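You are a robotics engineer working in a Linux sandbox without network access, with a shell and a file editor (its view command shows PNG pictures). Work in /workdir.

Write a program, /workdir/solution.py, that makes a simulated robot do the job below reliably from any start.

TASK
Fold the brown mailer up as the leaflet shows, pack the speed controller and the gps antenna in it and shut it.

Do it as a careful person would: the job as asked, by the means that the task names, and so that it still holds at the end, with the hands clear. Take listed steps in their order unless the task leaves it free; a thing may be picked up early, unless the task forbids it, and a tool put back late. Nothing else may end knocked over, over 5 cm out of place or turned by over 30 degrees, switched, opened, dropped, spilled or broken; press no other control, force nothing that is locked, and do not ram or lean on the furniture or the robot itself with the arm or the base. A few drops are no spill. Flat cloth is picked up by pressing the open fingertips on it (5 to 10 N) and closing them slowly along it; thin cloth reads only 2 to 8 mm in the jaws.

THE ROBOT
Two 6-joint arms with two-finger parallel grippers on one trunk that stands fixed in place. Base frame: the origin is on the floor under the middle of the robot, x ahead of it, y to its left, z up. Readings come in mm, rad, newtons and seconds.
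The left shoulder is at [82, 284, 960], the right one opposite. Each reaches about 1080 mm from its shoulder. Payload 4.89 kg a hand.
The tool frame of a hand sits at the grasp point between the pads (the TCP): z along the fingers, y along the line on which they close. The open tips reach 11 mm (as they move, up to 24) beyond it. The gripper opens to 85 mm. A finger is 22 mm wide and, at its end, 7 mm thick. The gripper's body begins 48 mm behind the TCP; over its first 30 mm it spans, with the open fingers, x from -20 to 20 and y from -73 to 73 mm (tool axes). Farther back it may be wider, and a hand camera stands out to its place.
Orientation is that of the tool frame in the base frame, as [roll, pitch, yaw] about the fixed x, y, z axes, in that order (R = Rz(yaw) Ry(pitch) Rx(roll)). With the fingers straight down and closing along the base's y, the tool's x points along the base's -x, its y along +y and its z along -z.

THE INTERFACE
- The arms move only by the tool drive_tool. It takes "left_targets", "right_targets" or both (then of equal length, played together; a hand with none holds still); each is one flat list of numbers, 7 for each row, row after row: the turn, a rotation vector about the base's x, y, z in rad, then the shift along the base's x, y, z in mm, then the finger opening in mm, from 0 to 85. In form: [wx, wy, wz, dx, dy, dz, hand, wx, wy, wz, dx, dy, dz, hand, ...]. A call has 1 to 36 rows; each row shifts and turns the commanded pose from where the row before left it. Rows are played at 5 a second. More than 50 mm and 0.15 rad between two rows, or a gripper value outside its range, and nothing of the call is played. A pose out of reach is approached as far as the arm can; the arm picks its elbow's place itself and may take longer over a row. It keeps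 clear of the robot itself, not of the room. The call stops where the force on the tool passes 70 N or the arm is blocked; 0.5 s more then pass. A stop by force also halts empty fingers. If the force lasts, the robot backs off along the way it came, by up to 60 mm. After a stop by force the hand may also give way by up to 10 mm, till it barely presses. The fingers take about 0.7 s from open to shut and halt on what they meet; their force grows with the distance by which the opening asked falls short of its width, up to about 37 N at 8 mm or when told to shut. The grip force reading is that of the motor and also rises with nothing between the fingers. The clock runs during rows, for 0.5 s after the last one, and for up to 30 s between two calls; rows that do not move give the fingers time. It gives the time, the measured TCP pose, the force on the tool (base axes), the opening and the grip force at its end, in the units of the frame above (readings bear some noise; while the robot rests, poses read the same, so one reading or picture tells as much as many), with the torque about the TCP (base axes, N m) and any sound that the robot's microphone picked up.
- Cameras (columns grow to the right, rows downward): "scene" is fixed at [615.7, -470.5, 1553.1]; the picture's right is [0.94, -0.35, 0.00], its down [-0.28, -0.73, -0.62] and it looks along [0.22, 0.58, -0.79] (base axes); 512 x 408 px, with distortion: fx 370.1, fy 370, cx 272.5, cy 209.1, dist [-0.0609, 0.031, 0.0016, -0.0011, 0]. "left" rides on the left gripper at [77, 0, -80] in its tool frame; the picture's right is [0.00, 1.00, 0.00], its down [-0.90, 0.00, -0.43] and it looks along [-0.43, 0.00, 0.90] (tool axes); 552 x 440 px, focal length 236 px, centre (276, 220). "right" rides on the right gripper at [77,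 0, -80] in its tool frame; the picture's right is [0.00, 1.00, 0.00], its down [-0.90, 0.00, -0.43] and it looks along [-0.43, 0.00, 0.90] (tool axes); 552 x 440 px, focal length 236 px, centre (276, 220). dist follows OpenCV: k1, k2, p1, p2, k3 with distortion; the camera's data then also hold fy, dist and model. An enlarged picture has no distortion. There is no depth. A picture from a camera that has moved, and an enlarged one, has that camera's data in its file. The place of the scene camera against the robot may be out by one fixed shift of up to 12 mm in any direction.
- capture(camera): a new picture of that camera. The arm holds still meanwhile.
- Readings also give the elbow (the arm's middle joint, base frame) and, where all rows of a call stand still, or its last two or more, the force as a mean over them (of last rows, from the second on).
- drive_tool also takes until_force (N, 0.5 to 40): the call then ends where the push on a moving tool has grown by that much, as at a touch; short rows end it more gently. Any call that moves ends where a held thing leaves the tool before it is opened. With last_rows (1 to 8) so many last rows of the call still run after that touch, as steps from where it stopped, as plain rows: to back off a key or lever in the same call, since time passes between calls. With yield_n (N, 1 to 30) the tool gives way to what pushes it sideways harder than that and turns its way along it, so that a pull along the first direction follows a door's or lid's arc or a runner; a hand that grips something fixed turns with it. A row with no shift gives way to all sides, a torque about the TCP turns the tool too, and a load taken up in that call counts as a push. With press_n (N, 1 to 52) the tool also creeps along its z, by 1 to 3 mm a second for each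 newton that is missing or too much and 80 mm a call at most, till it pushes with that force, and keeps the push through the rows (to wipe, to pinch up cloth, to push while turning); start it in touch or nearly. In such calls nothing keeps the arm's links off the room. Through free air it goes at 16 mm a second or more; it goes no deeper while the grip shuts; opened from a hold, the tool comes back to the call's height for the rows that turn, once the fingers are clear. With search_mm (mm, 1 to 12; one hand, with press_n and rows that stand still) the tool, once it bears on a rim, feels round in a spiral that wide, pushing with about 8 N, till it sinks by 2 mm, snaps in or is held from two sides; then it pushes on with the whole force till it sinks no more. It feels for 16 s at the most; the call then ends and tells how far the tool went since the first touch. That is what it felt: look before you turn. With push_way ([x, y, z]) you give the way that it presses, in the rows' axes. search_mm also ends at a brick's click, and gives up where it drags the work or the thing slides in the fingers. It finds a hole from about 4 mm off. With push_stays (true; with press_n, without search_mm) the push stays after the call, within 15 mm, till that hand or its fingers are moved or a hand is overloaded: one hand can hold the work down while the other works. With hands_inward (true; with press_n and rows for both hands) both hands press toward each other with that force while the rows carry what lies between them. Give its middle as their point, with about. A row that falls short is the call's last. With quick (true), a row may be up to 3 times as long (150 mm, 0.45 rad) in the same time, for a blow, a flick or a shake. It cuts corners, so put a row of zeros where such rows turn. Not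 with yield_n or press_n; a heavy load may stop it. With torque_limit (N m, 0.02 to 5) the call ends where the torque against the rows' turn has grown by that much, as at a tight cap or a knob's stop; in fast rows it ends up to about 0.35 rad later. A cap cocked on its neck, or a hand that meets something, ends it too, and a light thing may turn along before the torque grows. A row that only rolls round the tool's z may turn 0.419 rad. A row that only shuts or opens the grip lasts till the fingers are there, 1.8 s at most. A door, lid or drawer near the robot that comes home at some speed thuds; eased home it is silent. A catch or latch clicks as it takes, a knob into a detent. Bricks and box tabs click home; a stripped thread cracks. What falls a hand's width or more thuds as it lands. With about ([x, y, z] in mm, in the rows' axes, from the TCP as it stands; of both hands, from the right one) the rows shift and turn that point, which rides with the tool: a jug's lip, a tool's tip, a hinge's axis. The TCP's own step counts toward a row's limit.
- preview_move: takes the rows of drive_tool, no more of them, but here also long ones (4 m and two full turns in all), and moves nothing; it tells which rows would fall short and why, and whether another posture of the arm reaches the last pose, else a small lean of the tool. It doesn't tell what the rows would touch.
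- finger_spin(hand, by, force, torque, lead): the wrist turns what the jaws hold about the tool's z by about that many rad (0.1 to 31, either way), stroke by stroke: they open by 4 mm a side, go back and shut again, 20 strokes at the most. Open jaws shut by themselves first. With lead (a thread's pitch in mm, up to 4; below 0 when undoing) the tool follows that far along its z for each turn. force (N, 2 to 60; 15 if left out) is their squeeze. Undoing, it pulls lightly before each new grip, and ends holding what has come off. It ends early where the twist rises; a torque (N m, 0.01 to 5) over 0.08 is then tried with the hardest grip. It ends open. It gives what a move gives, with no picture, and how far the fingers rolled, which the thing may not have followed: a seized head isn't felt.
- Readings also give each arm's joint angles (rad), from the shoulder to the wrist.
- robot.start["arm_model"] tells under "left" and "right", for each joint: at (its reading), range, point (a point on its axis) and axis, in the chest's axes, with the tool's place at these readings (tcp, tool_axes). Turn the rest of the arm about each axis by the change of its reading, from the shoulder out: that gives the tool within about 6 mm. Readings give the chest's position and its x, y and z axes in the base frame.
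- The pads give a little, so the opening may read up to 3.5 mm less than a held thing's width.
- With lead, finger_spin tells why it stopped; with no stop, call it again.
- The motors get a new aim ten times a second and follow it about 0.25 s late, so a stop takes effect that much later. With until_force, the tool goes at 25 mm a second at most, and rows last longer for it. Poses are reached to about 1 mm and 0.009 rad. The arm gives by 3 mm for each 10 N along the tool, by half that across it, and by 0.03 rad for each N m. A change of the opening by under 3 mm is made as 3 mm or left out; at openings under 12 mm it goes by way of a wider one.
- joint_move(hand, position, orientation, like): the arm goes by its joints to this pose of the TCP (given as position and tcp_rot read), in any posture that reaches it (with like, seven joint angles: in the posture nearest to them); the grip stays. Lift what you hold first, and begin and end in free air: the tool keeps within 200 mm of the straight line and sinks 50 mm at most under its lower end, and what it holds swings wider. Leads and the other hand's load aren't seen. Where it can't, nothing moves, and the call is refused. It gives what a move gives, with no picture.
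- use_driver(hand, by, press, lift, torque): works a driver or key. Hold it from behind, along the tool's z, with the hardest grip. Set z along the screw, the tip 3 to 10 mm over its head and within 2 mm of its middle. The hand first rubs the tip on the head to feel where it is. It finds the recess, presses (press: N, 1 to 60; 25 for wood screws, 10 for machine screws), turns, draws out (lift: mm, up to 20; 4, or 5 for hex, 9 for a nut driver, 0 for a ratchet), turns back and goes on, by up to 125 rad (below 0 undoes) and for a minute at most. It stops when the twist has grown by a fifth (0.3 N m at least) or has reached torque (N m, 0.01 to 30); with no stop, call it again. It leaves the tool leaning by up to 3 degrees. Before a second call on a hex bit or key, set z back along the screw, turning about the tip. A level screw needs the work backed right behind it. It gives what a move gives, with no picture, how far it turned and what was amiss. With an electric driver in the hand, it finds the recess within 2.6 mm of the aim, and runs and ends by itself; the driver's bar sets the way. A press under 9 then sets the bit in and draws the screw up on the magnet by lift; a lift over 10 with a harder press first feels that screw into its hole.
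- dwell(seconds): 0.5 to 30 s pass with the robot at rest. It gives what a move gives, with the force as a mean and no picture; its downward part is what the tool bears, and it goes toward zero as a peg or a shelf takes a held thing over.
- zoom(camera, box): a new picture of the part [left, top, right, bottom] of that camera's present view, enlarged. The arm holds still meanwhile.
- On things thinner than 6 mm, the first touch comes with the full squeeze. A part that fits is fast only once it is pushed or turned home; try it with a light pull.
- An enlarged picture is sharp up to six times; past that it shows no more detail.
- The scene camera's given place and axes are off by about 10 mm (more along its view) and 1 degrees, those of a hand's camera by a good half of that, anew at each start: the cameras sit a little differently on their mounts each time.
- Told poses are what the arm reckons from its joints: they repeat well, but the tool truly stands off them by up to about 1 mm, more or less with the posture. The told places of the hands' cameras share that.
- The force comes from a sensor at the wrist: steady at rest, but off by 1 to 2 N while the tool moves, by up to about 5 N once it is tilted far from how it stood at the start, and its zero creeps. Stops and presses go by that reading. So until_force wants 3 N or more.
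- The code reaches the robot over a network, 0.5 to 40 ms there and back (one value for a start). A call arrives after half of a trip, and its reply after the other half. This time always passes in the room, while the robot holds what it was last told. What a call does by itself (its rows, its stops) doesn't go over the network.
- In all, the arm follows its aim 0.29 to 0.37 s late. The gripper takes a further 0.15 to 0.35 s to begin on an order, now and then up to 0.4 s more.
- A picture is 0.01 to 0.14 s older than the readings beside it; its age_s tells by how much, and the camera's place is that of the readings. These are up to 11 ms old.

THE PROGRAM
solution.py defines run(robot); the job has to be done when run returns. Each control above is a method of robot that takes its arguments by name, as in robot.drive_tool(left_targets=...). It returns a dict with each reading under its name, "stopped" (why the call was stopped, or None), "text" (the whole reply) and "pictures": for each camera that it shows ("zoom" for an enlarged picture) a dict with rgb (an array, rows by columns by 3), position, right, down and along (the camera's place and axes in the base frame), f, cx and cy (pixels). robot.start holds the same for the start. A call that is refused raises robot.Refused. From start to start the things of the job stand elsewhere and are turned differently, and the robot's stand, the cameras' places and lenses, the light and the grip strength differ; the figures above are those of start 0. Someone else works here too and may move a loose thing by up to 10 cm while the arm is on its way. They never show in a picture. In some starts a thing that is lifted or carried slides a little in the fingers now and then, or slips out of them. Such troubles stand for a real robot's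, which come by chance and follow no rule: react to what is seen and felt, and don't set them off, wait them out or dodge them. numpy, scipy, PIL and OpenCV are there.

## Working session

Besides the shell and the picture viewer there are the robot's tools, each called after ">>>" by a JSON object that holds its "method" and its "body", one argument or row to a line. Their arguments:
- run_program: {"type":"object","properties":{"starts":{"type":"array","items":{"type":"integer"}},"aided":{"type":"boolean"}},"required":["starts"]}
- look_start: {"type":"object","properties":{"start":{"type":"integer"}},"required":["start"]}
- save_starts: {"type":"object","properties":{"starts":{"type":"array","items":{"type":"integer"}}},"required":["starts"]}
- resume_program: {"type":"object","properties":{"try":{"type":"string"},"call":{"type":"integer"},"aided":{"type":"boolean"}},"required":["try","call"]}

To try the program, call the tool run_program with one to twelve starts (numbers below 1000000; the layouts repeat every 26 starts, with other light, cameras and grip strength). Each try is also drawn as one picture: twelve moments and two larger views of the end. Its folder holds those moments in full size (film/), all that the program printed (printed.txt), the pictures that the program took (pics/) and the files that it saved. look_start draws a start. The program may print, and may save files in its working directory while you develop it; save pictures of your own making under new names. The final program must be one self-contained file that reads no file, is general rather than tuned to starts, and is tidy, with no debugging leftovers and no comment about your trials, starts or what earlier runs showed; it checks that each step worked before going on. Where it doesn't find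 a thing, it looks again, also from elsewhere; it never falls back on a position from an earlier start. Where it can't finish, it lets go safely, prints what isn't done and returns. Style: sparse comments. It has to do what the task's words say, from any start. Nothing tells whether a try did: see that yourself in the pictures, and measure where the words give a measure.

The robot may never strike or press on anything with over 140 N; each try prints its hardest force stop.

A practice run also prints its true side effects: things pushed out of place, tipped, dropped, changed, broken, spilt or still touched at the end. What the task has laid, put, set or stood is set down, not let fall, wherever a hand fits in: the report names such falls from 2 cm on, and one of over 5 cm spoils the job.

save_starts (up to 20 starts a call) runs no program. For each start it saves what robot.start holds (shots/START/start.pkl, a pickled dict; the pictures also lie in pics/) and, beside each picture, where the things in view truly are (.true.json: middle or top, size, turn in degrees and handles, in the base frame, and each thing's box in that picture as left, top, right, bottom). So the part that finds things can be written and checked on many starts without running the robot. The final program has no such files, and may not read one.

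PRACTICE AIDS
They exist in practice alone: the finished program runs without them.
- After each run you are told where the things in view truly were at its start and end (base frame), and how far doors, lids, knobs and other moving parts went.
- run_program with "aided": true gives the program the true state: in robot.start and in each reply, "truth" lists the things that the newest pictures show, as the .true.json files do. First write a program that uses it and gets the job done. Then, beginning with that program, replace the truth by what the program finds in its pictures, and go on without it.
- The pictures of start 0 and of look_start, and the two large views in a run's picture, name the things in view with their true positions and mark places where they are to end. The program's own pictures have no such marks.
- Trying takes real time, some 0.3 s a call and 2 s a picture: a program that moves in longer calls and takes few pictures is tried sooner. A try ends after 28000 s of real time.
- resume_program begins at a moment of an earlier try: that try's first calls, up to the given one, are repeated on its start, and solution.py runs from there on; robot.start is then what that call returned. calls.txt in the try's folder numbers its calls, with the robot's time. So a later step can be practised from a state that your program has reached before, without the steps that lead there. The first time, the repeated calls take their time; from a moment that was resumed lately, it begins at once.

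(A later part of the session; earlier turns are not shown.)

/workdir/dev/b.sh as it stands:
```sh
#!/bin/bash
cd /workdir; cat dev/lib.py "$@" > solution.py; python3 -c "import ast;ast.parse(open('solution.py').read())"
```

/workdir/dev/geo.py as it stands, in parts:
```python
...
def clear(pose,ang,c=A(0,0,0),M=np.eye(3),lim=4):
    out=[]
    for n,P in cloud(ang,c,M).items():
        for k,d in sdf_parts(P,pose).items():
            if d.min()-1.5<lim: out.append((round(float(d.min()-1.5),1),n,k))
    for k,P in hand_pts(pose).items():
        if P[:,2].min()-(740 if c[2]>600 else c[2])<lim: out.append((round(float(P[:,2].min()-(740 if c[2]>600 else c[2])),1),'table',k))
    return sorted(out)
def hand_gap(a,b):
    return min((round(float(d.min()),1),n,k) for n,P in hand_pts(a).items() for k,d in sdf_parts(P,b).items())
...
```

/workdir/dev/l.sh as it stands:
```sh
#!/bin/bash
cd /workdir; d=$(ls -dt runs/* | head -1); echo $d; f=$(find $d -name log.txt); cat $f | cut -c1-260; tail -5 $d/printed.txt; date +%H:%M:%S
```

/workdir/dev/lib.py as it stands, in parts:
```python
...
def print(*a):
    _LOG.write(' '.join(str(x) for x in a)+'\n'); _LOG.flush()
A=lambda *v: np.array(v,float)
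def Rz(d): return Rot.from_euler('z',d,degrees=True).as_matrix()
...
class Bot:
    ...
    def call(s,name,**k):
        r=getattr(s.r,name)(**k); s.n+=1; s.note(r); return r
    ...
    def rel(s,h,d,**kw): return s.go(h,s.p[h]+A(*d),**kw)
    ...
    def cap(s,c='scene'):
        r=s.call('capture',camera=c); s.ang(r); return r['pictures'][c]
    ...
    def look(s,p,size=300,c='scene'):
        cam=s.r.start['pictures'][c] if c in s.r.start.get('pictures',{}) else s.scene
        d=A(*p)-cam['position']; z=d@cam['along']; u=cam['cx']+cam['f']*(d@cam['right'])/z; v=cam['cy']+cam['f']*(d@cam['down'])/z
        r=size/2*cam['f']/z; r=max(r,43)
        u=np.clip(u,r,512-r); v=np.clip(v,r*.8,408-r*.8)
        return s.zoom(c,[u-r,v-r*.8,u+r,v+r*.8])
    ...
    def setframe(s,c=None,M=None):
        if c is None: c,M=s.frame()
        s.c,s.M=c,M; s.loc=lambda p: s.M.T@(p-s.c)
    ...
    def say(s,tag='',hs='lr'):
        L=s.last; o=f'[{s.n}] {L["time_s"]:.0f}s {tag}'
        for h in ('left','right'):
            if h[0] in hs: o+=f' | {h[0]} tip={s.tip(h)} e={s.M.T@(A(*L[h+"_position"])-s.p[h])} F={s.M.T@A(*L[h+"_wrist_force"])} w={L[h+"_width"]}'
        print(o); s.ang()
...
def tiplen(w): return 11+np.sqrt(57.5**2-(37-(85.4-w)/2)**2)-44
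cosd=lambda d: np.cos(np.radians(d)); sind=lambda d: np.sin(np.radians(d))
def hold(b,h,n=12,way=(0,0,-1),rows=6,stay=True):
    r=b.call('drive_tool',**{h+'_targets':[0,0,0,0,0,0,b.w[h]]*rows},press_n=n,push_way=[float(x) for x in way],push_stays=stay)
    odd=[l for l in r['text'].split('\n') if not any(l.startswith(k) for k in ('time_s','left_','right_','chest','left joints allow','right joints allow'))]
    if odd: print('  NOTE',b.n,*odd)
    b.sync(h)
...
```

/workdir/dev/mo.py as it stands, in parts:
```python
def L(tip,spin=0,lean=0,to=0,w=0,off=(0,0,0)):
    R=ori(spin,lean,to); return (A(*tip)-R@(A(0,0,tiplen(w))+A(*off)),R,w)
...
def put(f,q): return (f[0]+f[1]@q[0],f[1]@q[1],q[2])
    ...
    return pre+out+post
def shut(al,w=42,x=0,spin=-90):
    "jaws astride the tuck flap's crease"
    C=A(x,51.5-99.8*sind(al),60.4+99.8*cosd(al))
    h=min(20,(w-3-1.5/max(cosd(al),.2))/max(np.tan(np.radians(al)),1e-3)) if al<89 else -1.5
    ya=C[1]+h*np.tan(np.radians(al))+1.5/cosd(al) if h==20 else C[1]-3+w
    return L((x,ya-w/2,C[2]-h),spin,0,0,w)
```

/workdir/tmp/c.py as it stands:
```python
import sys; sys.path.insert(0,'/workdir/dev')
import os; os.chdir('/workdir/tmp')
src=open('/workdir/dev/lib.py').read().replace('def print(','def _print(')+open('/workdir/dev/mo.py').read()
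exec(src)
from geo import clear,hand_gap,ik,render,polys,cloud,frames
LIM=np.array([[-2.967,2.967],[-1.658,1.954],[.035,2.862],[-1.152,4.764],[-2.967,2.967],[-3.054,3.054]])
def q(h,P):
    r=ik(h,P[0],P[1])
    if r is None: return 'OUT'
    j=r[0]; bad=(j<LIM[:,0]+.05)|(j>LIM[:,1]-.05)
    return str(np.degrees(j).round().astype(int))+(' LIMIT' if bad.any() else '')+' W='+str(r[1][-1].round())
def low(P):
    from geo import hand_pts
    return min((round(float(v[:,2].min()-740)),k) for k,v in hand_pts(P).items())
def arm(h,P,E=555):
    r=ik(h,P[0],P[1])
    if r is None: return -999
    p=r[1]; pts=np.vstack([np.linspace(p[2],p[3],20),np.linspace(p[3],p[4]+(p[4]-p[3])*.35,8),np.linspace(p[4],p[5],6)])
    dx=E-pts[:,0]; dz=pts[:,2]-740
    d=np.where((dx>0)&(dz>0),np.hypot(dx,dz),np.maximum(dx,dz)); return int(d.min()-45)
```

```bash
cd /workdir && ls runs && ls runs/028*/ runs/028*/pics runs/028*/film && cat runs/028*/log.txt 2>/dev/null; find runs/028* -name log.txt | xargs cat; cat dev/geo.py; cat dev/vis.py
```

```text
003_start21
004_start21
005_start21
006_start21
007_start21
008_start21
009_start21
010_start21
011_start21
012_start21
013_start21
014_start21
015_start21
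016_start21
017_start21
018_start21
019_start21
020_start21
021_start21
022_start21
023_start21
024_start21
025_start21
026_start21
027_start21
028_start21
runs/028_start21/:
calls.txt
film
film.png
log.txt
pics
printed.txt
solution.py

runs/028_start21/film:
00_215s.png
01_227s.png
02_227s.png
03_233s.png
04_233s.png
05_245s.png
06_245s.png
07_259s.png
08_259s.png
09_276s.png
10_276s.png
11_286s.png

runs/028_start21/pics:
174_right.json
174_right.png
175_scene.json
175_scene.png
205_right.json
205_right.png
206_zoom.json
206_zoom.png
      ([752.0, 30.0, 795.0], 91.0, 89) rfe=89 FW=88 row=90 rwt=81 riw=99 lfe=89 BW=90 lwt=78 lw=-1 LID=2 ?
  NOTE 3 heard: click
[3] 236s seat | l tip=[80.4  6.5 24.4] e=[ 0.4  0.2 -1.1] F=[ 2.5 -3.3 -1.1] w=9.6 | r tip=[-78.3  -0.   58.1] e=[0. 0. 0.] F=[2.9 1.9 2.3] w=0.0
      ([755.0, 32.0, 796.0], 92.0, 89) rfe=90 row=90 rwt=81 riw=100 lfe=89 low=90 lwt=81 liw=98 lbe=89 lw=-1 LID=2 ?FW,BW
[6] 243s upright | l tip=[81.3  3.9 27.3] e=[ 1.2 -1.   2.6] F=[0.4 0.3 3.6] w=9.6 | r tip=[-250.7   39.6  201.1] e=[-0.8 -0.4  1. ] F=[0.2 0.  0.6] w=0.0
      ([757.0, 2.0, 742.0], 92.0, 0) rfe=90 FW=89 row=90 rwt=81 riw=99 lfe=89 BW=90 lwt=81 liw=98 lbe=89 LID=2 ?low
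[8] 246s free | l tip=[ 80.6 -22.3  90.9] e=[ 0.4 -0.9  0.6] F=[-0.3  0.1 -0.4] w=28.3
      ([757.0, 2.0, 741.0], 92.0, 0) rfe=89 FW=89 row=90 rwt=81 riw=98 lfe=89 BW=90 lwt=81 liw=98 LID=2 ?low,lbe
[10] 252s lid | l tip=[  0.7  50.8 140.8] e=[ 0.8 -1.   0.1] F=[0.4 0.2 0.2] w=2.9
      ([758.0, 2.0, 742.0], 92.0, 1) row=90 rwt=81 riw=98 low=90 BW=90 lwt=81 liw=98 lbe=89 lw=-1 LID=2 ?rfe,FW,lfe
[11] 254s w0 | r tip=[-105.9   52.1  112.3] e=[0.  0.4 0.3] F=[1.4 2.6 0.9] w=0.0
      ([760.0, 3.0, 743.0], 93.0, 1) rwt=81 riw=98 lfe=89 low=90 BW=90 lwt=81 liw=98 lbe=89 lw=15 LID=2 ?rfe,FW,row
[12] 256s w1 | l tip=[  1.3  52.7 141.1] e=[1.2 0.7 0.4] F=[2.7 4.1 0.6] w=3.1 | r tip=[-41.7  38.  113.2] e=[-1.3 -0.8  1.2] F=[-3.6 -4.7  0.2] w=0.0
      ([756.0, 2.0, 743.0], 91.0, 1) FW=89 rwt=81 lfe=89 low=90 BW=90 lwt=81 liw=98 lbe=89 lw=172 LID=3 ?rfe,row,riw
[13] 258s out | r tip=[-117.6   -9.1  197.5] e=[-0.4 -0.   0.5] F=[0.2 0.4 0.8] w=0.0
      ([758.0, 2.0, 743.0], 92.0, 2) row=90 rwt=81 riw=98 low=90 BW=90 lwt=81 liw=98 lbe=89 lw=89 LID=3 ?rfe,FW,lfe
[15] 262s free | l tip=[221.5  59.1 240.9] e=[ 1.4 -1.1  0.9] F=[ 0.5  0.8 -0.9] w=0.0
      ([758.0, 2.0, 741.0], 92.0, 0) FW=89 rwt=81 lfe=89 low=90 BW=90 lwt=81 liw=98 lbe=89 lw=88 LID=3 ?rfe,row,riw
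[17] 267s lid | r tip=[ -0.1  50.6 141.4] e=[-0.2 -0.9  0.7] F=[-0.3  0.   0. ] w=2.9
      ([760.0, 2.0, 743.0], 92.0, 2) row=90 rwt=81 riw=98 low=90 BW=90 lwt=81 liw=98 lbe=89 lw=88 LID=2 ?rfe,FW,lfe
[18] 269s w0 | l tip=[106.4  50.8 112. ] e=[ 0.3 -1.   0.2] F=[ 0.8  3.7 -2.8] w=0.0
      ([762.0, 1.0, 744.0], 91.0, 2) rfe=89 row=90 rwt=81 riw=98 BW=90 lwt=81 liw=98 lbe=89 lw=88 LID=2 rw=16 ?FW,lfe,low
[19] 271s w1 | l tip=[ 41.9  37.1 112.9] e=[ 1.3 -1.8  1. ] F=[ 3.9 -2.6 -2.5] w=0.0 | r tip=[ -0.3  52.  141.6] e=[-0.4  0.4  0.9] F=[-3.2  2.9  0.6] w=3.1
      ([759.0, 2.0, 744.0], 92.0, 3) rfe=89 FW=89 row=90 rwt=81 riw=98 BW=90 lwt=81 lbe=89 lw=88 LID=3 rw=172 ?lfe,low,liw
[20] 273s out | l tip=[118.  -10.8 197.6] e=[ 0.4 -1.8  0.8] F=[ 0.9  1.  -3. ] w=0.0
      ([760.0, 2.0, 744.0], 92.0, 2) row=90 rwt=81 riw=98 low=90 BW=90 lwt=81 liw=98 lbe=89 lw=88 LID=3 rw=88 ?rfe,FW,lfe
[22] 277s side | l tip=[ 50.1  49.1 105.1] e=[ 0.2 -1.   0.3] F=[ 2.   0.7 -2.2] w=6.8 | r tip=[ -0.1  50.8 141.7] e=[-0.2 -0.7  1. ] F=[-0.  -0.5 -0.3] w=3.1
      ([759.0, 1.0, 743.0], 92.0, 1) rfe=89 FW=89 row=90 rwt=81 riw=98 BW=90 lwt=81 lbe=89 lw=88 LID=2 rw=172 ?lfe,low,liw
[25] 283s TF | l tip=[ 50.6  49.2 104.7] e=[ 0.6 -1.  -0. ] F=[ 2.8 -0.4 -2.1] w=6.8 | r tip=[ -9.5  20.7 149.7] e=[ 0.4 -0.9  3.4] F=[-1.6  0.8  5.3] w=0.0
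      ([751.0, -1.0, 742.0], 89.0, 0) rfe=89 FW=89 row=90 rwt=81 riw=98 BW=90 lwt=81 liw=98 lw=88 LID=5 rw=172 TF=108 ?lfe,low,lbe
[26] 284s TF off | r tip=[-10.   18.  235.8] e=[ 0.  -0.   0.8] F=[-0.7 -0.3 -0.9] w=0.0
      ([751.0, -3.0, 742.0], 87.0, 0) rfe=89 FW=89 row=90 rwt=81 riw=98 BW=90 lwt=81 lbe=89 lw=88 LID=4 rw=172 TF=54 ?lfe,low,liw
[27] 286s free | l tip=[130.9  39.  185. ] e=[ 0.8 -1.2 -0. ] F=[ 1.8  0.6 -3.1] w=45.5
      ([752.0, -5.0, 741.0], 89.0, 0) rfe=89 FW=89 row=90 rwt=81 riw=98 BW=90 lwt=81 liw=98 lw=88 LID=4 rw=103 TF=53 ?lfe,low,lbe
      ([752.0, -5.0, 741.0], 89.0, 0) rfe=89 FW=89 row=90 rwt=81 riw=98 BW=90 lwt=81 liw=98 lw=88 LID=4 rw=103 TF=53 ?lfe,low,lbe
      ([752.0, -5.0, 741.0], 89.0, 0) rfe=89 FW=89 row=90 rwt=81 riw=98 BW=90 lwt=81 liw=98 lw=88 LID=4 rw=103 TF=53 ?lfe,low,lbe
      ([752.0, 30.0, 795.0], 91.0, 89) rfe=89 FW=88 row=90 rwt=81 riw=99 lfe=89 BW=90 lwt=78 lw=-1 LID=2 ?
  NOTE 3 heard: click
[3] 236s seat | l tip=[80.4  6.5 24.4] e=[ 0.4  0.2 -1.1] F=[ 2.5 -3.3 -1.1] w=9.6 | r tip=[-78.3  -0.   58.1] e=[0. 0. 0.] F=[2.9 1.9 2.3] w=0.0
      ([755.0, 32.0, 796.0], 92.0, 89) rfe=90 row=90 rwt=81 riw=100 lfe=89 low=90 lwt=81 liw=98 lbe=89 lw=-1 LID=2 ?FW,BW
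[6] 243s upright | l tip=[81.3  3.9 27.3] e=[ 1.2 -1.   2.6] F=[0.4 0.3 3.6] w=9.6 | r tip=[-250.7   39.6  201.1] e=[-0.8 -0.4  1. ] F=[0.2 0.  0.6] w=0.0
      ([757.0, 2.0, 742.0], 92.0, 0) rfe=90 FW=89 row=90 rwt=81 riw=99 lfe=89 BW=90 lwt=81 liw=98 lbe=89 LID=2 ?low
[8] 246s free | l tip=[ 80.6 -22.3  90.9] e=[ 0.4 -0.9  0.6] F=[-0.3  0.1 -0.4] w=28.3
      ([757.0, 2.0, 741.0], 92.0, 0) rfe=89 FW=89 row=90 rwt=81 riw=98 lfe=89 BW=90 lwt=81 liw=98 LID=2 ?low,lbe
[10] 252s lid | l tip=[  0.7  50.8 140.8] e=[ 0.8 -1.   0.1] F=[0.4 0.2 0.2] w=2.9
      ([758.0, 2.0, 742.0], 92.0, 1) row=90 rwt=81 riw=98 low=90 BW=90 lwt=81 liw=98 lbe=89 lw=-1 LID=2 ?rfe,FW,lfe
[11] 254s w0 | r tip=[-105.9   52.1  112.3] e=[0.  0.4 0.3] F=[1.4 2.6 0.9] w=0.0
      ([760.0, 3.0, 743.0], 93.0, 1) rwt=81 riw=98 lfe=89 low=90 BW=90 lwt=81 liw=98 lbe=89 lw=15 LID=2 ?rfe,FW,row
[12] 256s w1 | l tip=[  1.3  52.7 141.1] e=[1.2 0.7 0.4] F=[2.7 4.1 0.6] w=3.1 | r tip=[-41.7  38.  113.2] e=[-1.3 -0.8  1.2] F=[-3.6 -4.7  0.2] w=0.0
      ([756.0, 2.0, 743.0], 91.0, 1) FW=89 rwt=81 lfe=89 low=90 BW=90 lwt=81 liw=98 lbe=89 lw=172 LID=3 ?rfe,row,riw
[13] 258s out | r tip=[-117.6   -9.1  197.5] e=[-0.4 -0.   0.5] F=[0.2 0.4 0.8] w=0.0
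      ([758.0, 2.0, 743.0], 92.0, 2) row=90 rwt=81 riw=98 low=90 BW=90 lwt=81 liw=98 lbe=89 lw=89 LID=3 ?rfe,FW,lfe
[15] 262s free | l tip=[221.5  59.1 240.9] e=[ 1.4 -1.1  0.9] F=[ 0.5  0.8 -0.9] w=0.0
      ([758.0, 2.0, 741.0], 92.0, 0) FW=89 rwt=81 lfe=89 low=90 BW=90 lwt=81 liw=98 lbe=89 lw=88 LID=3 ?rfe,row,riw
[17] 267s lid | r tip=[ -0.1  50.6 141.4] e=[-0.2 -0.9  0.7] F=[-0.3  0.   0. ] w=2.9
      ([760.0, 2.0, 743.0], 92.0, 2) row=90 rwt=81 riw=98 low=90 BW=90 lwt=81 liw=98 lbe=89 lw=88 LID=2 ?rfe,FW,lfe
[18] 269s w0 | l tip=[106.4  50.8 112. ] e=[ 0.3 -1.   0.2] F=[ 0.8  3.7 -2.8] w=0.0
      ([762.0, 1.0, 744.0], 91.0, 2) rfe=89 row=90 rwt=81 riw=98 BW=90 lwt=81 liw=98 lbe=89 lw=88 LID=2 rw=16 ?FW,lfe,low
[19] 271s w1 | l tip=[ 41.9  37.1 112.9] e=[ 1.3 -1.8  1. ] F=[ 3.9 -2.6 -2.5] w=0.0 | r tip=[ -0.3  52.  141.6] e=[-0.4  0.4  0.9] F=[-3.2  2.9  0.6] w=3.1
      ([759.0, 2.0, 744.0], 92.0, 3) rfe=89 FW=89 row=90 rwt=81 riw=98 BW=90 lwt=81 lbe=89 lw=88 LID=3 rw=172 ?lfe,low,liw
[20] 273s out | l tip=[118.  -10.8 197.6] e=[ 0.4 -1.8  0.8] F=[ 0.9  1.  -3. ] w=0.0
      ([760.0, 2.0, 744.0], 92.0, 2) row=90 rwt=81 riw=98 low=90 BW=90 lwt=81 liw=98 lbe=89 lw=88 LID=3 rw=88 ?rfe,FW,lfe
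[22] 277s side | l tip=[ 50.1  49.1 105.1] e=[ 0.2 -1.   0.3] F=[ 2.   0.7 -2.2] w=6.8 | r tip=[ -0.1  50.8 141.7] e=[-0.2 -0.7  1. ] F=[-0.  -0.5 -0.3] w=3.1
      ([759.0, 1.0, 743.0], 92.0, 1) rfe=89 FW=89 row=90 rwt=81 riw=98 BW=90 lwt=81 lbe=89 lw=88 LID=2 rw=172 ?lfe,low,liw
[25] 283s TF | l tip=[ 50.6  49.2 104.7] e=[ 0.6 -1.  -0. ] F=[ 2.8 -0.4 -2.1] w=6.8 | r tip=[ -9.5  20.7 149.7] e=[ 0.4 -0.9  3.4] F=[-1.6  0.8  5.3] w=0.0
      ([751.0, -1.0, 742.0], 89.0, 0) rfe=89 FW=89 row=90 rwt=81 riw=98 BW=90 lwt=81 liw=98 lw=88 LID=5 rw=172 TF=108 ?lfe,low,lbe
[26] 284s TF off | r tip=[-10.   18.  235.8] e=[ 0.  -0.   0.8] F=[-0.7 -0.3 -0.9] w=0.0
      ([751.0, -3.0, 742.0], 87.0, 0) rfe=89 FW=89 row=90 rwt=81 riw=98 BW=90 lwt=81 lbe=89 lw=88 LID=4 rw=172 TF=54 ?lfe,low,liw
[27] 286s free | l tip=[130.9  39.  185. ] e=[ 0.8 -1.2 -0. ] F=[ 1.8  0.6 -3.1] w=45.5
      ([752.0, -5.0, 741.0], 89.0, 0) rfe=89 FW=89 row=90 rwt=81 riw=98 BW=90 lwt=81 liw=98 lw=88 LID=4 rw=103 TF=53 ?lfe,low,lbe
      ([752.0, -5.0, 741.0], 89.0, 0) rfe=89 FW=89 row=90 rwt=81 riw=98 BW=90 lwt=81 liw=98 lw=88 LID=4 rw=103 TF=53 ?lfe,low,lbe
      ([752.0, -5.0, 741.0], 89.0, 0) rfe=89 FW=89 row=90 rwt=81 riw=98 BW=90 lwt=81 liw=98 lw=88 LID=4 rw=103 TF=53 ?lfe,low,lbe
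import numpy as np, cv2
from scipy.spatial.transform import Rotation as Rot
A=lambda *v: np.array(v,float)
def rot(ax,d): return Rot.from_rotvec(np.radians(d)*A(*ax)).as_matrix()
PAN={'base':(None,None,None,[(-83.3,-51.5),(83.3,-51.5),(83.3,51.5),(-83.3,51.5)]),
'FW':('base',(0,-51.5),(-1,0,0),[(-80,-51.5),(-80,-109.5),(80,-109.5),(80,-51.5)]),
'BW':('base',(0,51.5),(1,0,0),[(-80,51.5),(80,51.5),(80,110.4),(-80,110.4)]),
'LID':('BW',(0,110.4),(1,0,0),[(-72,110.4),(72,110.4),(72,210.2),(-72,210.2)]),
'TF':('LID',(0,210.2),(1,0,0),[(-67,210.2),(67,210.2),(67,244),(62,255),(51,260),(-51,260),(-62,255),(-67,244)])}
for c,s in (('r',1),('l',-1)):
    m=lambda L:[(s*x,y) for x,y in L]; ax=(0,-s,0)
    ear=[(80,54.5),(122,54.5),(126,58),(126,92),(102,107),(80,108)]
    PAN[c+'fe']=('FW',(s*80,0),ax,m([(x,-y) for x,y in ear])); PAN[c+'be']=('BW',(s*80,0),ax,m(ear))
    PAN[c+'ow']=('base',(s*83.3,0),ax,m([(83.3,-52),(142.3,-52),(142.3,52),(83.3,52)]))
    PAN[c+'wt']=(c+'ow',(s*142.3,0),ax,m([(142.3,-48),(149,-48),(149,48),(142.3,48)]))
    PAN[c+'iw']=(c+'wt',(s*149,0),ax,m([(149,-48),(204,-45),(204,45),(149,48)]))
    PAN[c+'w']=('LID',(s*72,0),ax,m([(72,111),(80,113),(97,123),(110,137),(120,153),(120,183),(72,200)]))
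def frames(ang,c=A(0,0,0),M=np.eye(3)):
    F={}
    for n,(par,pv,ax,poly) in PAN.items():
        if par is None: F[n]=(M,A(*c)); continue
        R0,t0=F[par]; R=rot(ax,ang.get(n,0)); p=A(*pv,1.5)
        F[n]=(R0@R,t0+R0@(p-R@p))
    return F
def polys(ang,c=A(0,0,0),M=np.eye(3)):
    return {n:np.array([(x,y,1.5) for x,y in PAN[n][3]])@R.T+t for n,(R,t) in frames(ang,c,M).items()}
_S={}
for n,v in PAN.items():
    P=np.array(v[3],np.float32); g=np.stack(np.meshgrid(np.arange(-210,211,4.),np.arange(-112,262,4.)),-1).reshape(-1,2)
    g=g[[cv2.pointPolygonTest(P,(float(a),float(b)),False)>=0 for a,b in g]]
    e=np.vstack([np.linspace(P[i-1],P[i],int(np.linalg.norm(P[i-1]-P[i])/2)+2) for i in range(len(P))])
    g=np.vstack([g,e]); _S[n]=np.c_[g,np.full(len(g),1.5)]
def cloud(ang,c=A(0,0,0),M=np.eye(3)): return {n:_S[n]@R.T+t for n,(R,t) in frames(ang,c,M).items()}
def tiplen(w): return 11+np.sqrt(57.5**2-(37-(85.4-w)/2)**2)-44
def hand_parts(w):
    "(name, centre, axes, half sizes) in the tool frame"
    t=tiplen(w); I=np.eye(3); out=[]
    def bar(n,a,b,hx,ht):
        a,b=A(0,*a),A(0,*b); d=b-a; L=np.linalg.norm(d); z=d/L
        out.append((n,(a+b)/2,np.c_[A(1,0,0),np.cross(z,A(1,0,0)),z],A(hx,ht,L/2+ht*.6)))
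    for s,k in ((1,'+'),(-1,'-')):
        out.append(('pad'+k,A(0,s*(w/2+3.6),t-18.75),I,A(11,3.6,18.75)))
        out.append(('back'+k,A(0,s*(w/2+10.2),t-26),I,A(8,3.2,19)))
        j=(s*(w/2+7.5),t-44.5); k2=(s*(w/2+25.5),t-51)
        d=np.clip((85.4-w)/85.4,0,1); el=(s*(30.6+31.7*np.cos(np.radians(-6.8+46*d))),-83.5+31.7*np.sin(np.radians(-6.8+46*d)))
        bar('inner'+k,(s*13.2,-77.5),j,19.5,5.5); bar('foll'+k,j,k2,13.5,6); bar('coup'+k,k2,el,13.5,6); bar('drv'+k,el,(s*30.6,-83.5),10,6)
    out.append(('palm',A(0,0,-75),I,A(30,25,12))); out.append(('body',A(0,0,-100),I,A(33,42,18)))
    out.append(('cyl',A(0,0,-190),I,A(39,39,105)))
    out.append(('cam',A(84,0,-95),rot((0,1,0),-25.5),A(16,16,16))); out.append(('stalk',A(54,0,-112),rot((0,1,0),-25.5),A(24,7,7)))
    out.append(('plug',A(-48,0,-108),I,A(12,18,28)))
    return out
def sdf_parts(P,pose):
    p,R,w=pose; Q=(P-p)@R; o={}
    for n,c,ax,h in hand_parts(w):
        q=np.abs((Q-c)@ax)
        q=np.c_[np.hypot(q[:,0],q[:,1])-h[0],q[:,2]-h[2]] if n=='cyl' else q-h
        o[n]=np.linalg.norm(np.maximum(q,0),axis=1)+np.minimum(q.max(1),0)
    return o
_C=np.array([(i,j,k) for i in (-1,1) for j in (-1,1) for k in (-1,1)],float)
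_G=np.array([(i,j,k) for i in np.linspace(-1,1,5) for j in np.linspace(-1,1,5) for k in np.linspace(-1,1,7) if max(abs(i),abs(j),abs(k))==1])
def part_pts(n,c,ax,h,dense=True):
    if n=='cyl': return c+np.array([(h[0]*np.cos(a),h[0]*np.sin(a),z) for a in np.linspace(0,6.283,16,endpoint=False) for z in np.linspace(-h[2],h[2],12 if dense else 2)])
    return c+((_G if dense else _C)*h)@ax.T
def hand_pts(pose): 
    p,R,w=pose; return {q[0]:part_pts(*q)@R.T+p for q in hand_parts(w)}
def clear(pose,ang,c=A(0,0,0),M=np.eye(3),lim=4):
    out=[]
    for n,P in cloud(ang,c,M).items():
        for k,d in sdf_parts(P,pose).items():
            if d.min()-1.5<lim: out.append((round(float(d.min()-1.5),1),n,k))
    for k,P in hand_pts(pose).items():
        if P[:,2].min()-(740 if c[2]>600 else c[2])<lim: out.append((round(float(P[:,2].min()-(740 if c[2]>600 else c[2])),1),'table',k))
    return sorted(out)
def hand_gap(a,b):
    return min((round(float(d.min()),1),n,k) for n,P in hand_pts(a).items() for k,d in sdf_parts(P,b).items())
def ik(h,p,R):
    "joint angles (q1,q2,q4,q5,q6,q7) in the start posture's branch; None if out of reach; also points"
    if h=='right':
        S=np.diag([1.,-1,1]); r=ik('left',S@p,S@R@S)
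        return r and (r[0],[S@x for x in r[1]])
    B=A(60,420,960); z=R[:,2]; W=p-242*z; d=W-B; rr=np.hypot(d[0],d[1])
    psi=np.arctan2(d[1],d[0])+np.arcsin(134/rr); er=A(np.cos(psi),np.sin(psi),0); el=A(-np.sin(psi),np.cos(psi),0); ez=A(0,0,1)
    beta=np.arctan2(-z@er,-z@ez); a=er*np.cos(beta)-ez*np.sin(beta); n=-ez*np.cos(beta)-er*np.sin(beta)
    q6=np.pi/2+np.arctan2(np.cross(n,z)@a,n@z)
    V=d-100*a; x,y=V@er,V@ez; c4=(x*x+y*y-425**2-392**2)/(2*425*392)
    if c4>1: return None
    q4=np.arccos(c4); q2=np.arctan2(x,y)-np.arctan2(392*np.sin(q4),425+392*c4)
    q7=np.arctan2(np.cross(-a,R[:,0])@-z,-a@R[:,0])
    E=B+425*(np.sin(q2)*er+np.cos(q2)*ez); W1=B+x*er+y*ez
    return A(-psi,q2,q4,q2+q4-beta,q6,q7),[B-138*el,E-138*el,E-7*el,W1-7*el,W1-134*el,W]
def render(views,size=420):
    "views: list of (ang,[poses],(azimuth,elevation),label) in the mailer frame"
    ims=[]
    for ang,poses,(az,el),label in views:
        im=np.full((size,size,3),235,np.uint8); V=rot((1,0,0),el-90)@rot((0,0,1),-az); sc=size/470
        it=[]
        for n,P in polys(ang).items():
            it+= [((P@V.T)[:,2].mean(),P@V.T,(120,165,205))]
        for i,(p,R,w) in enumerate(poses):
            for q in hand_parts(w):
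                Q=(part_pts(*q,dense=False)@R.T+p)@V.T; it.append((Q[:,2].mean(),Q,((200,120,90),(90,170,90))[i%2]))
        for _,Q,col in sorted(it,key=lambda t:t[0]):
            uv=cv2.convexHull(np.c_[size/2+Q[:,0]*sc,size*.72-Q[:,1]*sc].astype(np.int32))
            o=im.copy(); cv2.fillPoly(o,[uv],col); im=cv2.addWeighted(o,.6,im,.4,0); cv2.polylines(im,[uv],True,(40,40,40),1)
        cv2.putText(im,str(label),(4,14),0,.45,(0,0,200)); ims.append(im)
    while len(ims)%4: ims.append(ims[0]*0)
    cv2.imwrite('/workdir/tmp/g.png',np.vstack([np.hstack(ims[i:i+4]) for i in range(0,len(ims),4)]))
import numpy as np, cv2, json, pickle
from PIL import Image
def loadpic(f):
    c=json.load(open(f.replace('.png','.json'))); c={k:(np.array(v) if isinstance(v,list) else v) for k,v in c.items()}
    c['rgb']=np.array(Image.open(f).convert('RGB')); return c
def project(c,P):
    d=np.asarray(P,float)-c['position']; z=d@c['along']; x=d@c['right']/z; y=d@c['down']/z
    if 'dist' in c:
        k1,k2,p1,p2,k3=c['dist']; r2=x*x+y*y; g=1+k1*r2+k2*r2**2+k3*r2**3
        x,y=x*g+2*p1*x*y+p2*(r2+2*x*x), y*g+p1*(r2+2*y*y)+2*p2*x*y
    uv=np.stack([c['cx']+c['f']*x,c['cy']+c.get('fy',c['f'])*y],-1); uv[z<=0]=-1e4
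    return uv
def rect(c,o,ex,ey,nx,ny):
    j,i=np.meshgrid(np.arange(nx),np.arange(ny))
    P=np.array(o)+j[...,None]*np.array(ex)+i[...,None]*np.array(ey)
    uv=project(c,P).astype(np.float32)
    return cv2.remap(c['rgb'],uv[...,0],uv[...,1],cv2.INTER_CUBIC)
```

View /workdir/start0/pics/000_scene.png

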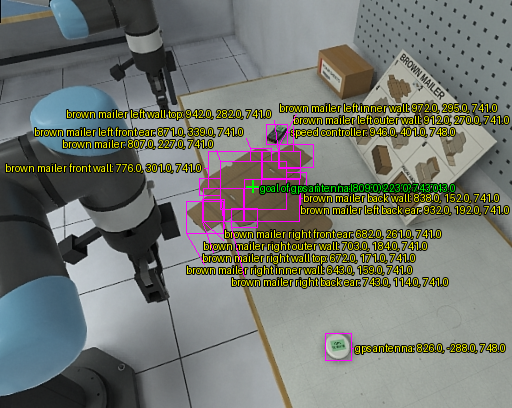

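```bash
cd /workdir && python3 tmp/mont.py tmp/m.png 2 runs/028_start21/pics/205_right.png runs/028_start21/pics/206_zoom.png; tail -3 runs/028_start21/calls.txt; cat tmp/mont.py; ls runs/003_start21/pics
```

```text
160 285.5 s drive_tool
161 285.5 s capture
162 285.6 s zoom
import sys
from PIL import Image, ImageDraw
out=sys.argv[1]; n=int(sys.argv[2]); fs=sys.argv[3:]
ims=[Image.open(f).convert('RGB') for f in fs]
W=max(i.width for i in ims);H=max(i.height for i in ims)
o=Image.new('RGB',(W*n,H*((len(ims)+n-1)//n)))
for i,im in enumerate(ims):
    ImageDraw.Draw(im).text((4,4),fs[i].split('/')[-1],fill=(255,0,0))
    o.paste(im,((i%n)*W,(i//n)*H))
o.save(out)
000_left.json
000_left.png
000_right.json
000_right.png
000_scene.json
000_scene.png
001_zoom.json
001_zoom.png
002_zoom.json
002_zoom.png
003_scene.json
003_scene.png
```

View /workdir/tmp/m.png

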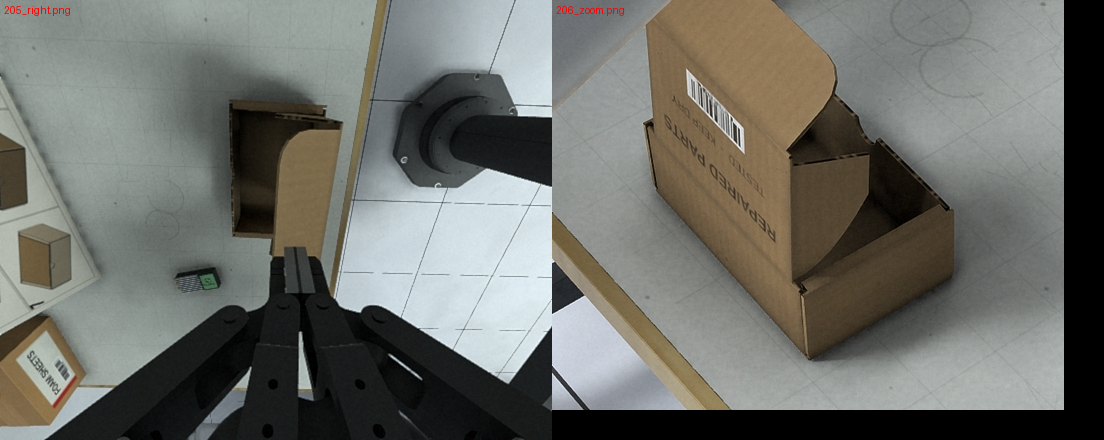

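```bash
cd /workdir && python3 - <<'E'
s=open('dev/mo.py').read()
i=s.index('def shut(')
s=s[:i]+'''def shut(al,w=36,x=0,spin=-90):
    "jaws astride the tuck flap's crease"
    Cy,Cz=51.5-99.8*sind(al),60.4+99.8*cosd(al)
    if al>=87: return L((x,Cy-3+w/2,Cz+1.5),spin,0,0,w)
    g=max(0,180-al-np.interp(al,(0,55),(108,120)))
    ta,tg=np.tan(np.radians(al)),np.tan(np.radians(g))
    h=(w-1.5/cosd(al)-1.5/cosd(g)-np.interp(al,(60,75),(0,1.5)))/(ta+tg)
    return L((x,Cy+h*ta+1.5/cosd(al)-w/2,Cz-h),spin,0,0,w)
'''
open('dev/mo.py','w').write(s)
E
cat > dev/e21.py <<'E'
def run(robot):
    b=Bot(robot); b.scene=b.cap(); b.w['right']=0
    def mv(h,*q,**k): return b.mv(h,*[put((b.c,b.M),x) for x in q],**k)
    b.setframe(A(752,-5,740),Rz(89))
    H=lambda z:L((86,-5,z),0,25,0,0)
    mv('left',L((140,0,180),0,25,0,0),H(100),H(70)); hold(b,'left',6); b.say('hold','l')
    p,R,w=shut(0)
    mv('right',(p+A(0,3,75),R,w)); mv('right',(p+A(0,3,20),R,w),(p,R,w)); b.say('astride')
    for als in ((10,20,30),(40,48,55),(60,65,70),(75,80,85),(88,90)):
        mv('right',*[shut(a) for a in als]); b.say(f'al {als[-1]}'); b.look(b.c+A(0,0,60),260)
    b.rel('right',(0,0,-6),until_force=6); b.say('press')
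    b.rel('right',(0,0,60)); b.say('off'); b.call('dwell',seconds=3); b.look(b.c+A(0,0,60),260)
    mv('left',H(150)); b.call('dwell',seconds=10); b.look(b.c+A(0,0,60),260)
E
dev/b.sh dev/mo.py dev/e21.py; cd tmp; python3 - <<'E'
exec(open('c.py').read())
f=(A(752,-5,740),Rz(89))
H=L((86,-5,66),0,25,0,0)
print(q('left',put(f,H)))
for a in (0,10,20,30,40,48,55,60,65,70,75,80,85,88,90):
    P=shut(a); print(a,P[0]+P[1][:,2]*tiplen(36),q('right',put(f,P)),hand_gap(P,H))
E
```

```text
[   7   45   79  127   65 -173] LIMIT W=[ 760.  193. 1047.]
0 [  0.   35.  150.6] [ 22  43  64 107  90 -67] W=[ 717.   -4. 1156.] (51.2, 'inner-', 'coup+')
10 [  0.   20.6 142.1] [ 22  45  61 107  90 -67] W=[ 731.   -5. 1147.] (48.2, 'inner-', 'coup+')
20 [  0.    9.  132.1] [ 22  47  59 106  90 -67] W=[ 743.   -5. 1137.] (46.9, 'inner-', 'coup+')
30 [  0.   -0.1 121.7] [ 21  49  58 107  90 -68] W=[ 752.   -5. 1127.] (46.9, 'inner-', 'coup+')
40 [  0.   -7.3 111.3] [ 21  50  57 107  90 -68] W=[ 759.   -5. 1116.] (41.5, 'plug', 'drv+')
48 [  0.  -11.9 103.3] [ 21  51  56 107  90 -68] W=[ 764.   -5. 1109.] (33.8, 'plug', 'drv+')
55 [  0.  -15.6  96.6] [ 21  52  56 108  90 -68] W=[ 768.   -5. 1102.] (27.3, 'plug', 'drv+')
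60 [  0.  -18.4  92.1] [ 21  53  55 108  90 -68] W=[ 770.   -5. 1097.] (23.0, 'plug', 'drv+')
65 [  0.  -22.9  88.4] [ 21  54  54 108  90 -68] W=[ 775.   -5. 1094.] (19.6, 'plug', 'drv+')
70 [  0.  -26.8  83.9] [ 21  54  53 108  90 -68] W=[ 779.   -5. 1089.] (15.6, 'plug', 'drv+')
75 [  0.  -29.9  78.9] [ 21  55  53 108  90 -68] W=[ 782.   -6. 1084.] (11.7, 'plug', 'drv+')
80 [  0.  -31.8  73.4] [ 21  56  53 108  90 -68] W=[ 784.   -6. 1079.] (8.6, 'plug', 'coup+')
85 [  0.  -32.9  67.7] [ 21  56  52 109  90 -68] W=[ 785.   -6. 1073.] (6.4, 'plug', 'coup+')
88 [  0.  -33.2  65.4] [ 21  56  53 109  90 -68] W=[ 785.   -6. 1071.] (6.7, 'plug', 'coup+')
90 [  0.  -33.3  61.9] [ 21  56  53 109  90 -68] W=[ 785.   -6. 1067.] (7.3, 'plug', 'coup+')
```

```bash
cd /workdir && sed -i 's/H=lambda z:L((86,-5,z),0,25,0,0)/H=lambda z:L((86,-5,z),90,35,0,0)/; s/L((140,0,180),0,25,0,0)/L((140,0,180),90,35,0,0)/' dev/e21.py && dev/b.sh dev/mo.py dev/e21.py; cd tmp; python3 - <<'E'
exec(open('c.py').read())
f=(A(752,-5,740),Rz(89))
for sp in (20,45,90):
  H=L((86,-5,66),sp,35,0,0)
  print(q('left',put(f,H)),hand_gap(shut(88),H),clear(H,dict(FW=90,BW=90,row=90,rwt=90,riw=90,LID=88,rw=90,rfe=90,rbe=90),lim=8))
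E
```

```text
[   4   45   82  130   55 -156] W=[ 761.  234. 1024.] (24.4, 'plug', 'coup+') [(4.6, 'row', 'pad+'), (4.6, 'row', 'pad-'), (4.6, 'rwt', 'pad+'), (4.6, 'rwt', 'pad-')]
[   4   45   82  130   55 -131] W=[ 761.  234. 1024.] (32.1, 'plug', 'coup+') [(4.6, 'row', 'pad+'), (4.6, 'row', 'pad-'), (4.6, 'rwt', 'pad+'), (4.6, 'rwt', 'pad-')]
[  4  45  82 130  55 -86] W=[ 761.  234. 1024.] (36.7, 'plug', 'plug') [(4.6, 'row', 'pad+'), (4.6, 'row', 'pad-'), (4.6, 'rwt', 'pad+'), (4.6, 'rwt', 'pad-')]
```

>>> {"method": "resume_program", "body": {
  "try": "028_start21",
  "call": 162,
  "aided": true
}}

```text
start 21: the program ran to its end; ended at 317 s after 22 calls; force stops 0; side effects: none; picture: runs/029_start21/film.png
truly, at the start (base frame, mm): brown mailer middle [763.0, -111.0, 741.0], turned -99.0 degrees; speed controller middle [878.0, 175.0, 748.0], turned -142.0 degrees; brown mailer inside top [767.0, -112.0, 743.0], turned -99.0 degrees; gps antenna middle [714.0, -391.0, 748.0], turned 34.0 degrees
truly, at the end (base frame, mm): brown mailer middle [753.0, -7.0, 741.0], turned 89.0 degrees; speed controller middle [886.0, 202.0, 748.0], turned -167.0 degrees; brown mailer inside top [749.0, -7.0, 743.0], turned 89.0 degrees; gps antenna middle [714.0, -391.0, 748.0], turned 34.0 degrees; brown mailer tuck flap middle [804.0, -8.0, 861.0], turned to 48.2 degrees (shut 90.0, open 0.0); brown mailer lid middle [741.0, -7.0, 833.0], turned to 48.8 degrees (shut 90.0, open 0.0); brown mailer right lid wing middle [755.0, 60.0, 817.0], turned to 102.5 degrees (shut 90.0, open 0.0); brown mailer right wall top middle [754.0, 73.0, 801.0], turned to 81.4 degrees (shut 90.0, open 0.0); brown mailer left lid wing middle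 [754.0, -79.0, 816.0], turned to 88.4 degrees (shut 90.0, open 0.0); brown mailer front wall middle [804.0, -8.0, 771.0], turned to 90.8 degrees (shut 90.0, open 0.0); brown mailer left wall top middle [752.0, -87.0, 801.0], turned to 81.4 degrees (shut 90.0, open 0.0); brown mailer right inner wall middle [754.0, 70.0, 773.0], turned to 97.8 degrees (shut 90.0, open 0.0); brown mailer right outer wall middle [754.0, 77.0, 771.0], turned to 89.6 degrees (shut 90.0, open 0.0); brown mailer right front ear middle [782.0, 73.0, 769.0], turned to 89.5 degrees (shut 90.0, open 0.0); brown mailer left inner wall middle [752.0, -83.0, 773.0], turned to 97.8 degrees (shut 90.0, open 0.0); brown mailer back wall middle [702.0, -6.0, 771.0], turned to 91.0 degrees (shut 90.0, open 0.0)
truly, parts that move: brown mailer right wall top turns from 90 (shut) to 0 (open) degrees: 81.1 at the start, 80.7 to 81.4 on the way, 81.4 at the end; brown mailer right inner wall turns from 90 (shut) to 0 (open) degrees: 99.3 at the start, 97.8 to 99.7 on the way, 97.8 at the end; brown mailer right outer wall turns from 90 (shut) to 0 (open) degrees: 89.7 at the start, 89.6 to 90.4 on the way, 89.6 at the end; brown mailer right front ear turns from 90 (shut) to 0 (open) degrees: 89.4 at the start, 89.4 to 90 on the way, 89.5 at the end; brown mailer right lid wing turns from 90 (shut) to 0 (open) degrees: 0.4 at the start, 0.4 to 172 on the way, 102.5 at the end; brown mailer left lid wing turns from 90 (shut) to 0 (open) degrees: -1.4 at the start, -1.4 to 172 on the way, 88.4 at the end; brown mailer front wall turns from 90 (shut) to 0 (open) degrees: 88.2 at the start, 86.5 to 91 on the way, 90.8 at the end; brown mailer left wall top turns from 90 (shut) to 0 (open) degrees: 78.5 at the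 start, 78.5 to 81.4 on the way, 81.4 at the end
```

```bash
cd /workdir && dev/l.sh; python3 tmp/mont.py tmp/m.png 3 $(ls runs/029*/pics/*zoom.png | tail -7 | head -6); python3 -c "
from PIL import Image
i=Image.open('tmp/m.png'); i.resize((i.width*3//4,i.height*3//4)).save('tmp/m.png')"
```

```text
runs/029_start21
      ([752.0, -5.0, 741.0], 89.0, 0) rfe=89 FW=89 row=90 rwt=81 riw=98 BW=90 lwt=81 liw=98 lw=88 LID=4 rw=103 TF=53 ?
[3] 289s hold | l tip=[86.1 -5.9 59.3] e=[0. 0. 0.] F=[2.9 2.2 6.6] w=0.0
      ([752.0, -5.0, 741.0], 89.0, 0) rfe=90 FW=89 row=90 rwt=81 riw=98 BW=90 lwt=81 liw=98 lw=88 LID=4 rw=103 TF=53 ?
[5] 292s astride | l tip=[85.9 -6.1 59. ] e=[-0.2 -0.1 -0.3] F=[3.3 1.4 5.9] w=0.0 | r tip=[ -0.1  34.  151.9] e=[-0.3 -0.8  1.3] F=[-1.2 -0.3  4.2] w=36.4
      ([752.0, -5.0, 741.0], 89.0, 0) rfe=90 FW=89 row=90 rwt=81 riw=98 BW=90 lwt=81 liw=98 lw=88 LID=8 rw=103 TF=100 ?
[6] 293s al 30 | l tip=[86.  -6.1 59. ] e=[-0.1 -0.1 -0.3] F=[3.2 1.4 5.9] w=0.0 | r tip=[ -0.4  -1.6 123.5] e=[-0.6 -1.2  1.7] F=[-0.9 -2.3  4.6] w=36.4
      ([752.0, -5.0, 741.0], 89.0, 0) rfe=90 FW=89 row=90 rwt=81 riw=98 BW=91 lwt=81 liw=98 lw=88 LID=33 rw=103 TF=108 ?
      ([752.0, -5.0, 741.0], 89.0, 0) rfe=90 FW=89 row=90 rwt=81 riw=98 BW=91 lwt=81 liw=98 lw=88 LID=33 rw=103 TF=108 ?
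[8] 294s al 55 | l tip=[86.  -6.1 58.9] e=[-0.1 -0.1 -0.4] F=[3.2 1.6 6.2] w=0.0 | r tip=[ -0.6 -16.9 100.3] e=[-0.8 -1.1  3.4] F=[ 0.2 -3.6  6.6] w=38.0
      ([751.0, -5.0, 741.0], 88.0, 0) rfe=90 FW=90 row=90 rwt=81 riw=98 BW=91 lwt=81 liw=98 lw=88 LID=51 rw=103 TF=108 ?
      ([751.0, -5.0, 741.0], 88.0, 0) rfe=90 FW=90 row=90 rwt=81 riw=98 BW=91 lwt=81 liw=98 lw=88 LID=51 rw=103 TF=108 ?
[10] 296s al 70 | l tip=[86.1 -6.1 58.8] e=[-0.1 -0.1 -0.5] F=[ 3.6 -0.1  5.5] w=0.0 | r tip=[ -0.6 -24.6  91.7] e=[-0.7  2.   7.5] F=[-2.5  8.2 16.6] w=38.7
      ([752.0, -5.0, 741.0], 89.0, 0) rfe=90 FW=86 row=90 rwt=81 riw=98 BW=91 lwt=81 liw=98 lw=88 LID=59 rw=103 TF=100 ?
      ([752.0, -5.0, 741.0], 89.0, 0) rfe=90 FW=86 row=90 rwt=81 riw=98 BW=91 lwt=81 liw=98 lw=88 LID=59 rw=103 TF=100 ?
  NOTE 12 stopped in row 3 (right hand): the held thing left the tool; the commanded pose is now the measured one
[12] 297s al 85 | l tip=[86.  -6.6 58.1] e=[-0.1 -0.6 -1.2] F=[ 2.8 -0.9  6.9] w=0.0 | r tip=[ -0.7 -29.   92.4] e=[0. 0. 0.] F=[-1.9  2.1  6.5] w=38.5
      ([756.0, -6.0, 741.0], 91.0, 0) rfe=90 FW=88 row=90 rwt=81 riw=98 BW=91 lwt=81 liw=98 lw=88 LID=58 rw=103 TF=101 ?
      ([756.0, -6.0, 741.0], 91.0, 0) rfe=90 FW=88 row=90 rwt=81 riw=98 BW=91 lwt=81 liw=98 lw=88 LID=58 rw=103 TF=101 ?
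  NOTE 14 stopped in row 2 (right hand): the held thing left the tool; the commanded pose is now the measured one
[14] 299s al 90 | l tip=[86.6 -5.8 57.2] e=[ 0.5  0.2 -2.1] F=[3.4 1.3 6.3] w=0.0 | r tip=[ -0.3 -35.9  65.6] e=[0. 0. 0.] F=[-0.6 -0.9  1.3] w=35.6
      ([753.0, -6.0, 741.0], 89.0, 0) rfe=90 FW=91 row=90 rwt=81 riw=98 lfe=90 lwt=81 liw=98 lw=89 LID=86 rw=102 TF=46 ?BW
      ([753.0, -6.0, 741.0], 89.0, 0) rfe=90 FW=91 row=90 rwt=81 riw=98 lfe=90 lwt=81 liw=98 lw=89 LID=86 rw=102 TF=46 ?BW
[16] 300s press | l tip=[86.5 -5.8 57.1] e=[ 0.4  0.2 -2.2] F=[3.3 0.8 6.1] w=0.0 | r tip=[ -0.2 -35.7  65.1] e=[0. 0. 0.] F=[-0.4 -0.7  0.8] w=35.6
      ([753.0, -6.0, 741.0], 89.0, 0) rfe=90 FW=91 row=90 rwt=81 riw=98 lfe=90 lwt=81 liw=98 lw=89 LID=86 rw=102 TF=47 ?BW
[17] 302s off | l tip=[86.6 -5.8 57.1] e=[ 0.5  0.2 -2.2] F=[3.2 1.  5.4] w=0.0 | r tip=[ -0.8 -35.7 124.2] e=[-0.6  0.1 -0.9] F=[-0.3 -0.1 -1.2] w=35.6
      ([753.0, -6.0, 741.0], 89.0, 0) rfe=90 FW=91 row=90 rwt=81 riw=98 BW=91 lwt=81 liw=98 lw=88 LID=49 rw=102 TF=48 ?lfe
      ([753.0, -7.0, 741.0], 89.0, 0) rfe=90 FW=91 row=90 rwt=81 riw=98 BW=91 lwt=81 liw=98 lw=88 LID=49 rw=102 TF=48 ?lfe
      ([753.0, -7.0, 741.0], 89.0, 0) rfe=90 FW=91 row=90 rwt=81 riw=98 lfe=90 lwt=81 liw=98 lw=88 LID=49 rw=102 TF=48 ?BW
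16:13:13
```

View /workdir/tmp/m.png

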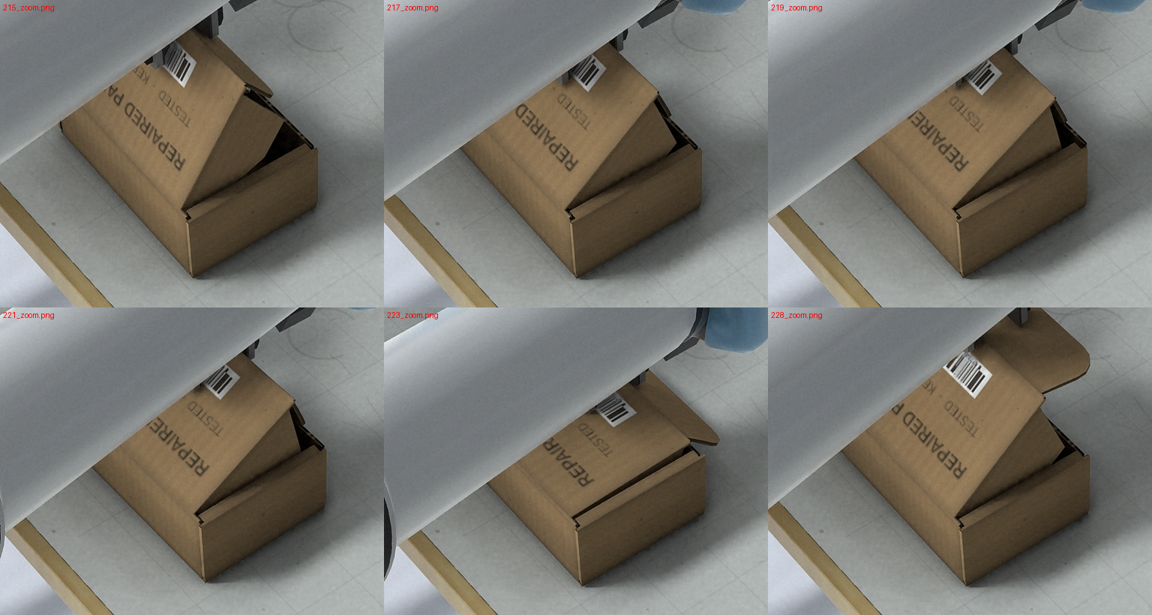

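```bash
cd /workdir && python3 - <<'E'
s=open('dev/mo.py').read()
s=s.replace("g=max(0,180-al-np.interp(al,(0,55),(108,120)))","g=max(0,180-al-111)").replace("np.interp(al,(60,75),(0,1.5))","np.interp(al,(68,78),(0,1.5))")
open('dev/mo.py','w').write(s)
E
cat > dev/e22.py <<'E'
def run(robot):
    b=Bot(robot); b.scene=b.cap(); b.w['right']=36
    def mv(h,*q,**k): return b.mv(h,*[put((b.c,b.M),x) for x in q],**k)
    b.setframe(A(752,-5,740),Rz(89))
    def S(a):
        p,R,w=shut(a); k=np.interp(a,(30,50,66,80),(0,3,3,0))
        return (p+k*A(0,sind(a),-cosd(a))+A(0,1,0),R,w)
    for als in ((10,20,30),(40,48),(53,),(56,),(59,),(62,),(65,),(68,),(72,),(78,),(85,),(88,90)):
        r=mv('right',*[S(a) for a in als]); b.say(f'al {als[-1]}','r')
        if als[-1] in (56,62,68,90): b.look(b.c+A(50,-40,60),150)
        if r['stopped']: return
    b.rel('right',(0,0,-4)); b.say('press')
    b.rel('right',(0,0,60)); b.say('off'); b.call('dwell',seconds=3); b.look(b.c+A(0,0,60),260)
    b.rel('left',(0,50,80)); b.call('dwell',seconds=10); b.look(b.c+A(0,0,60),260)
E
dev/b.sh dev/mo.py dev/e22.py; sed -n 163,170p runs/029*/calls.txt
```

```text
163 285.6 s capture
164 287.5 s drive_tool
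165 289.3 s drive_tool
166 290.8 s drive_tool
167 292.0 s drive_tool
168 293.2 s drive_tool
169 293.3 s zoom
170 294.5 s drive_tool
```

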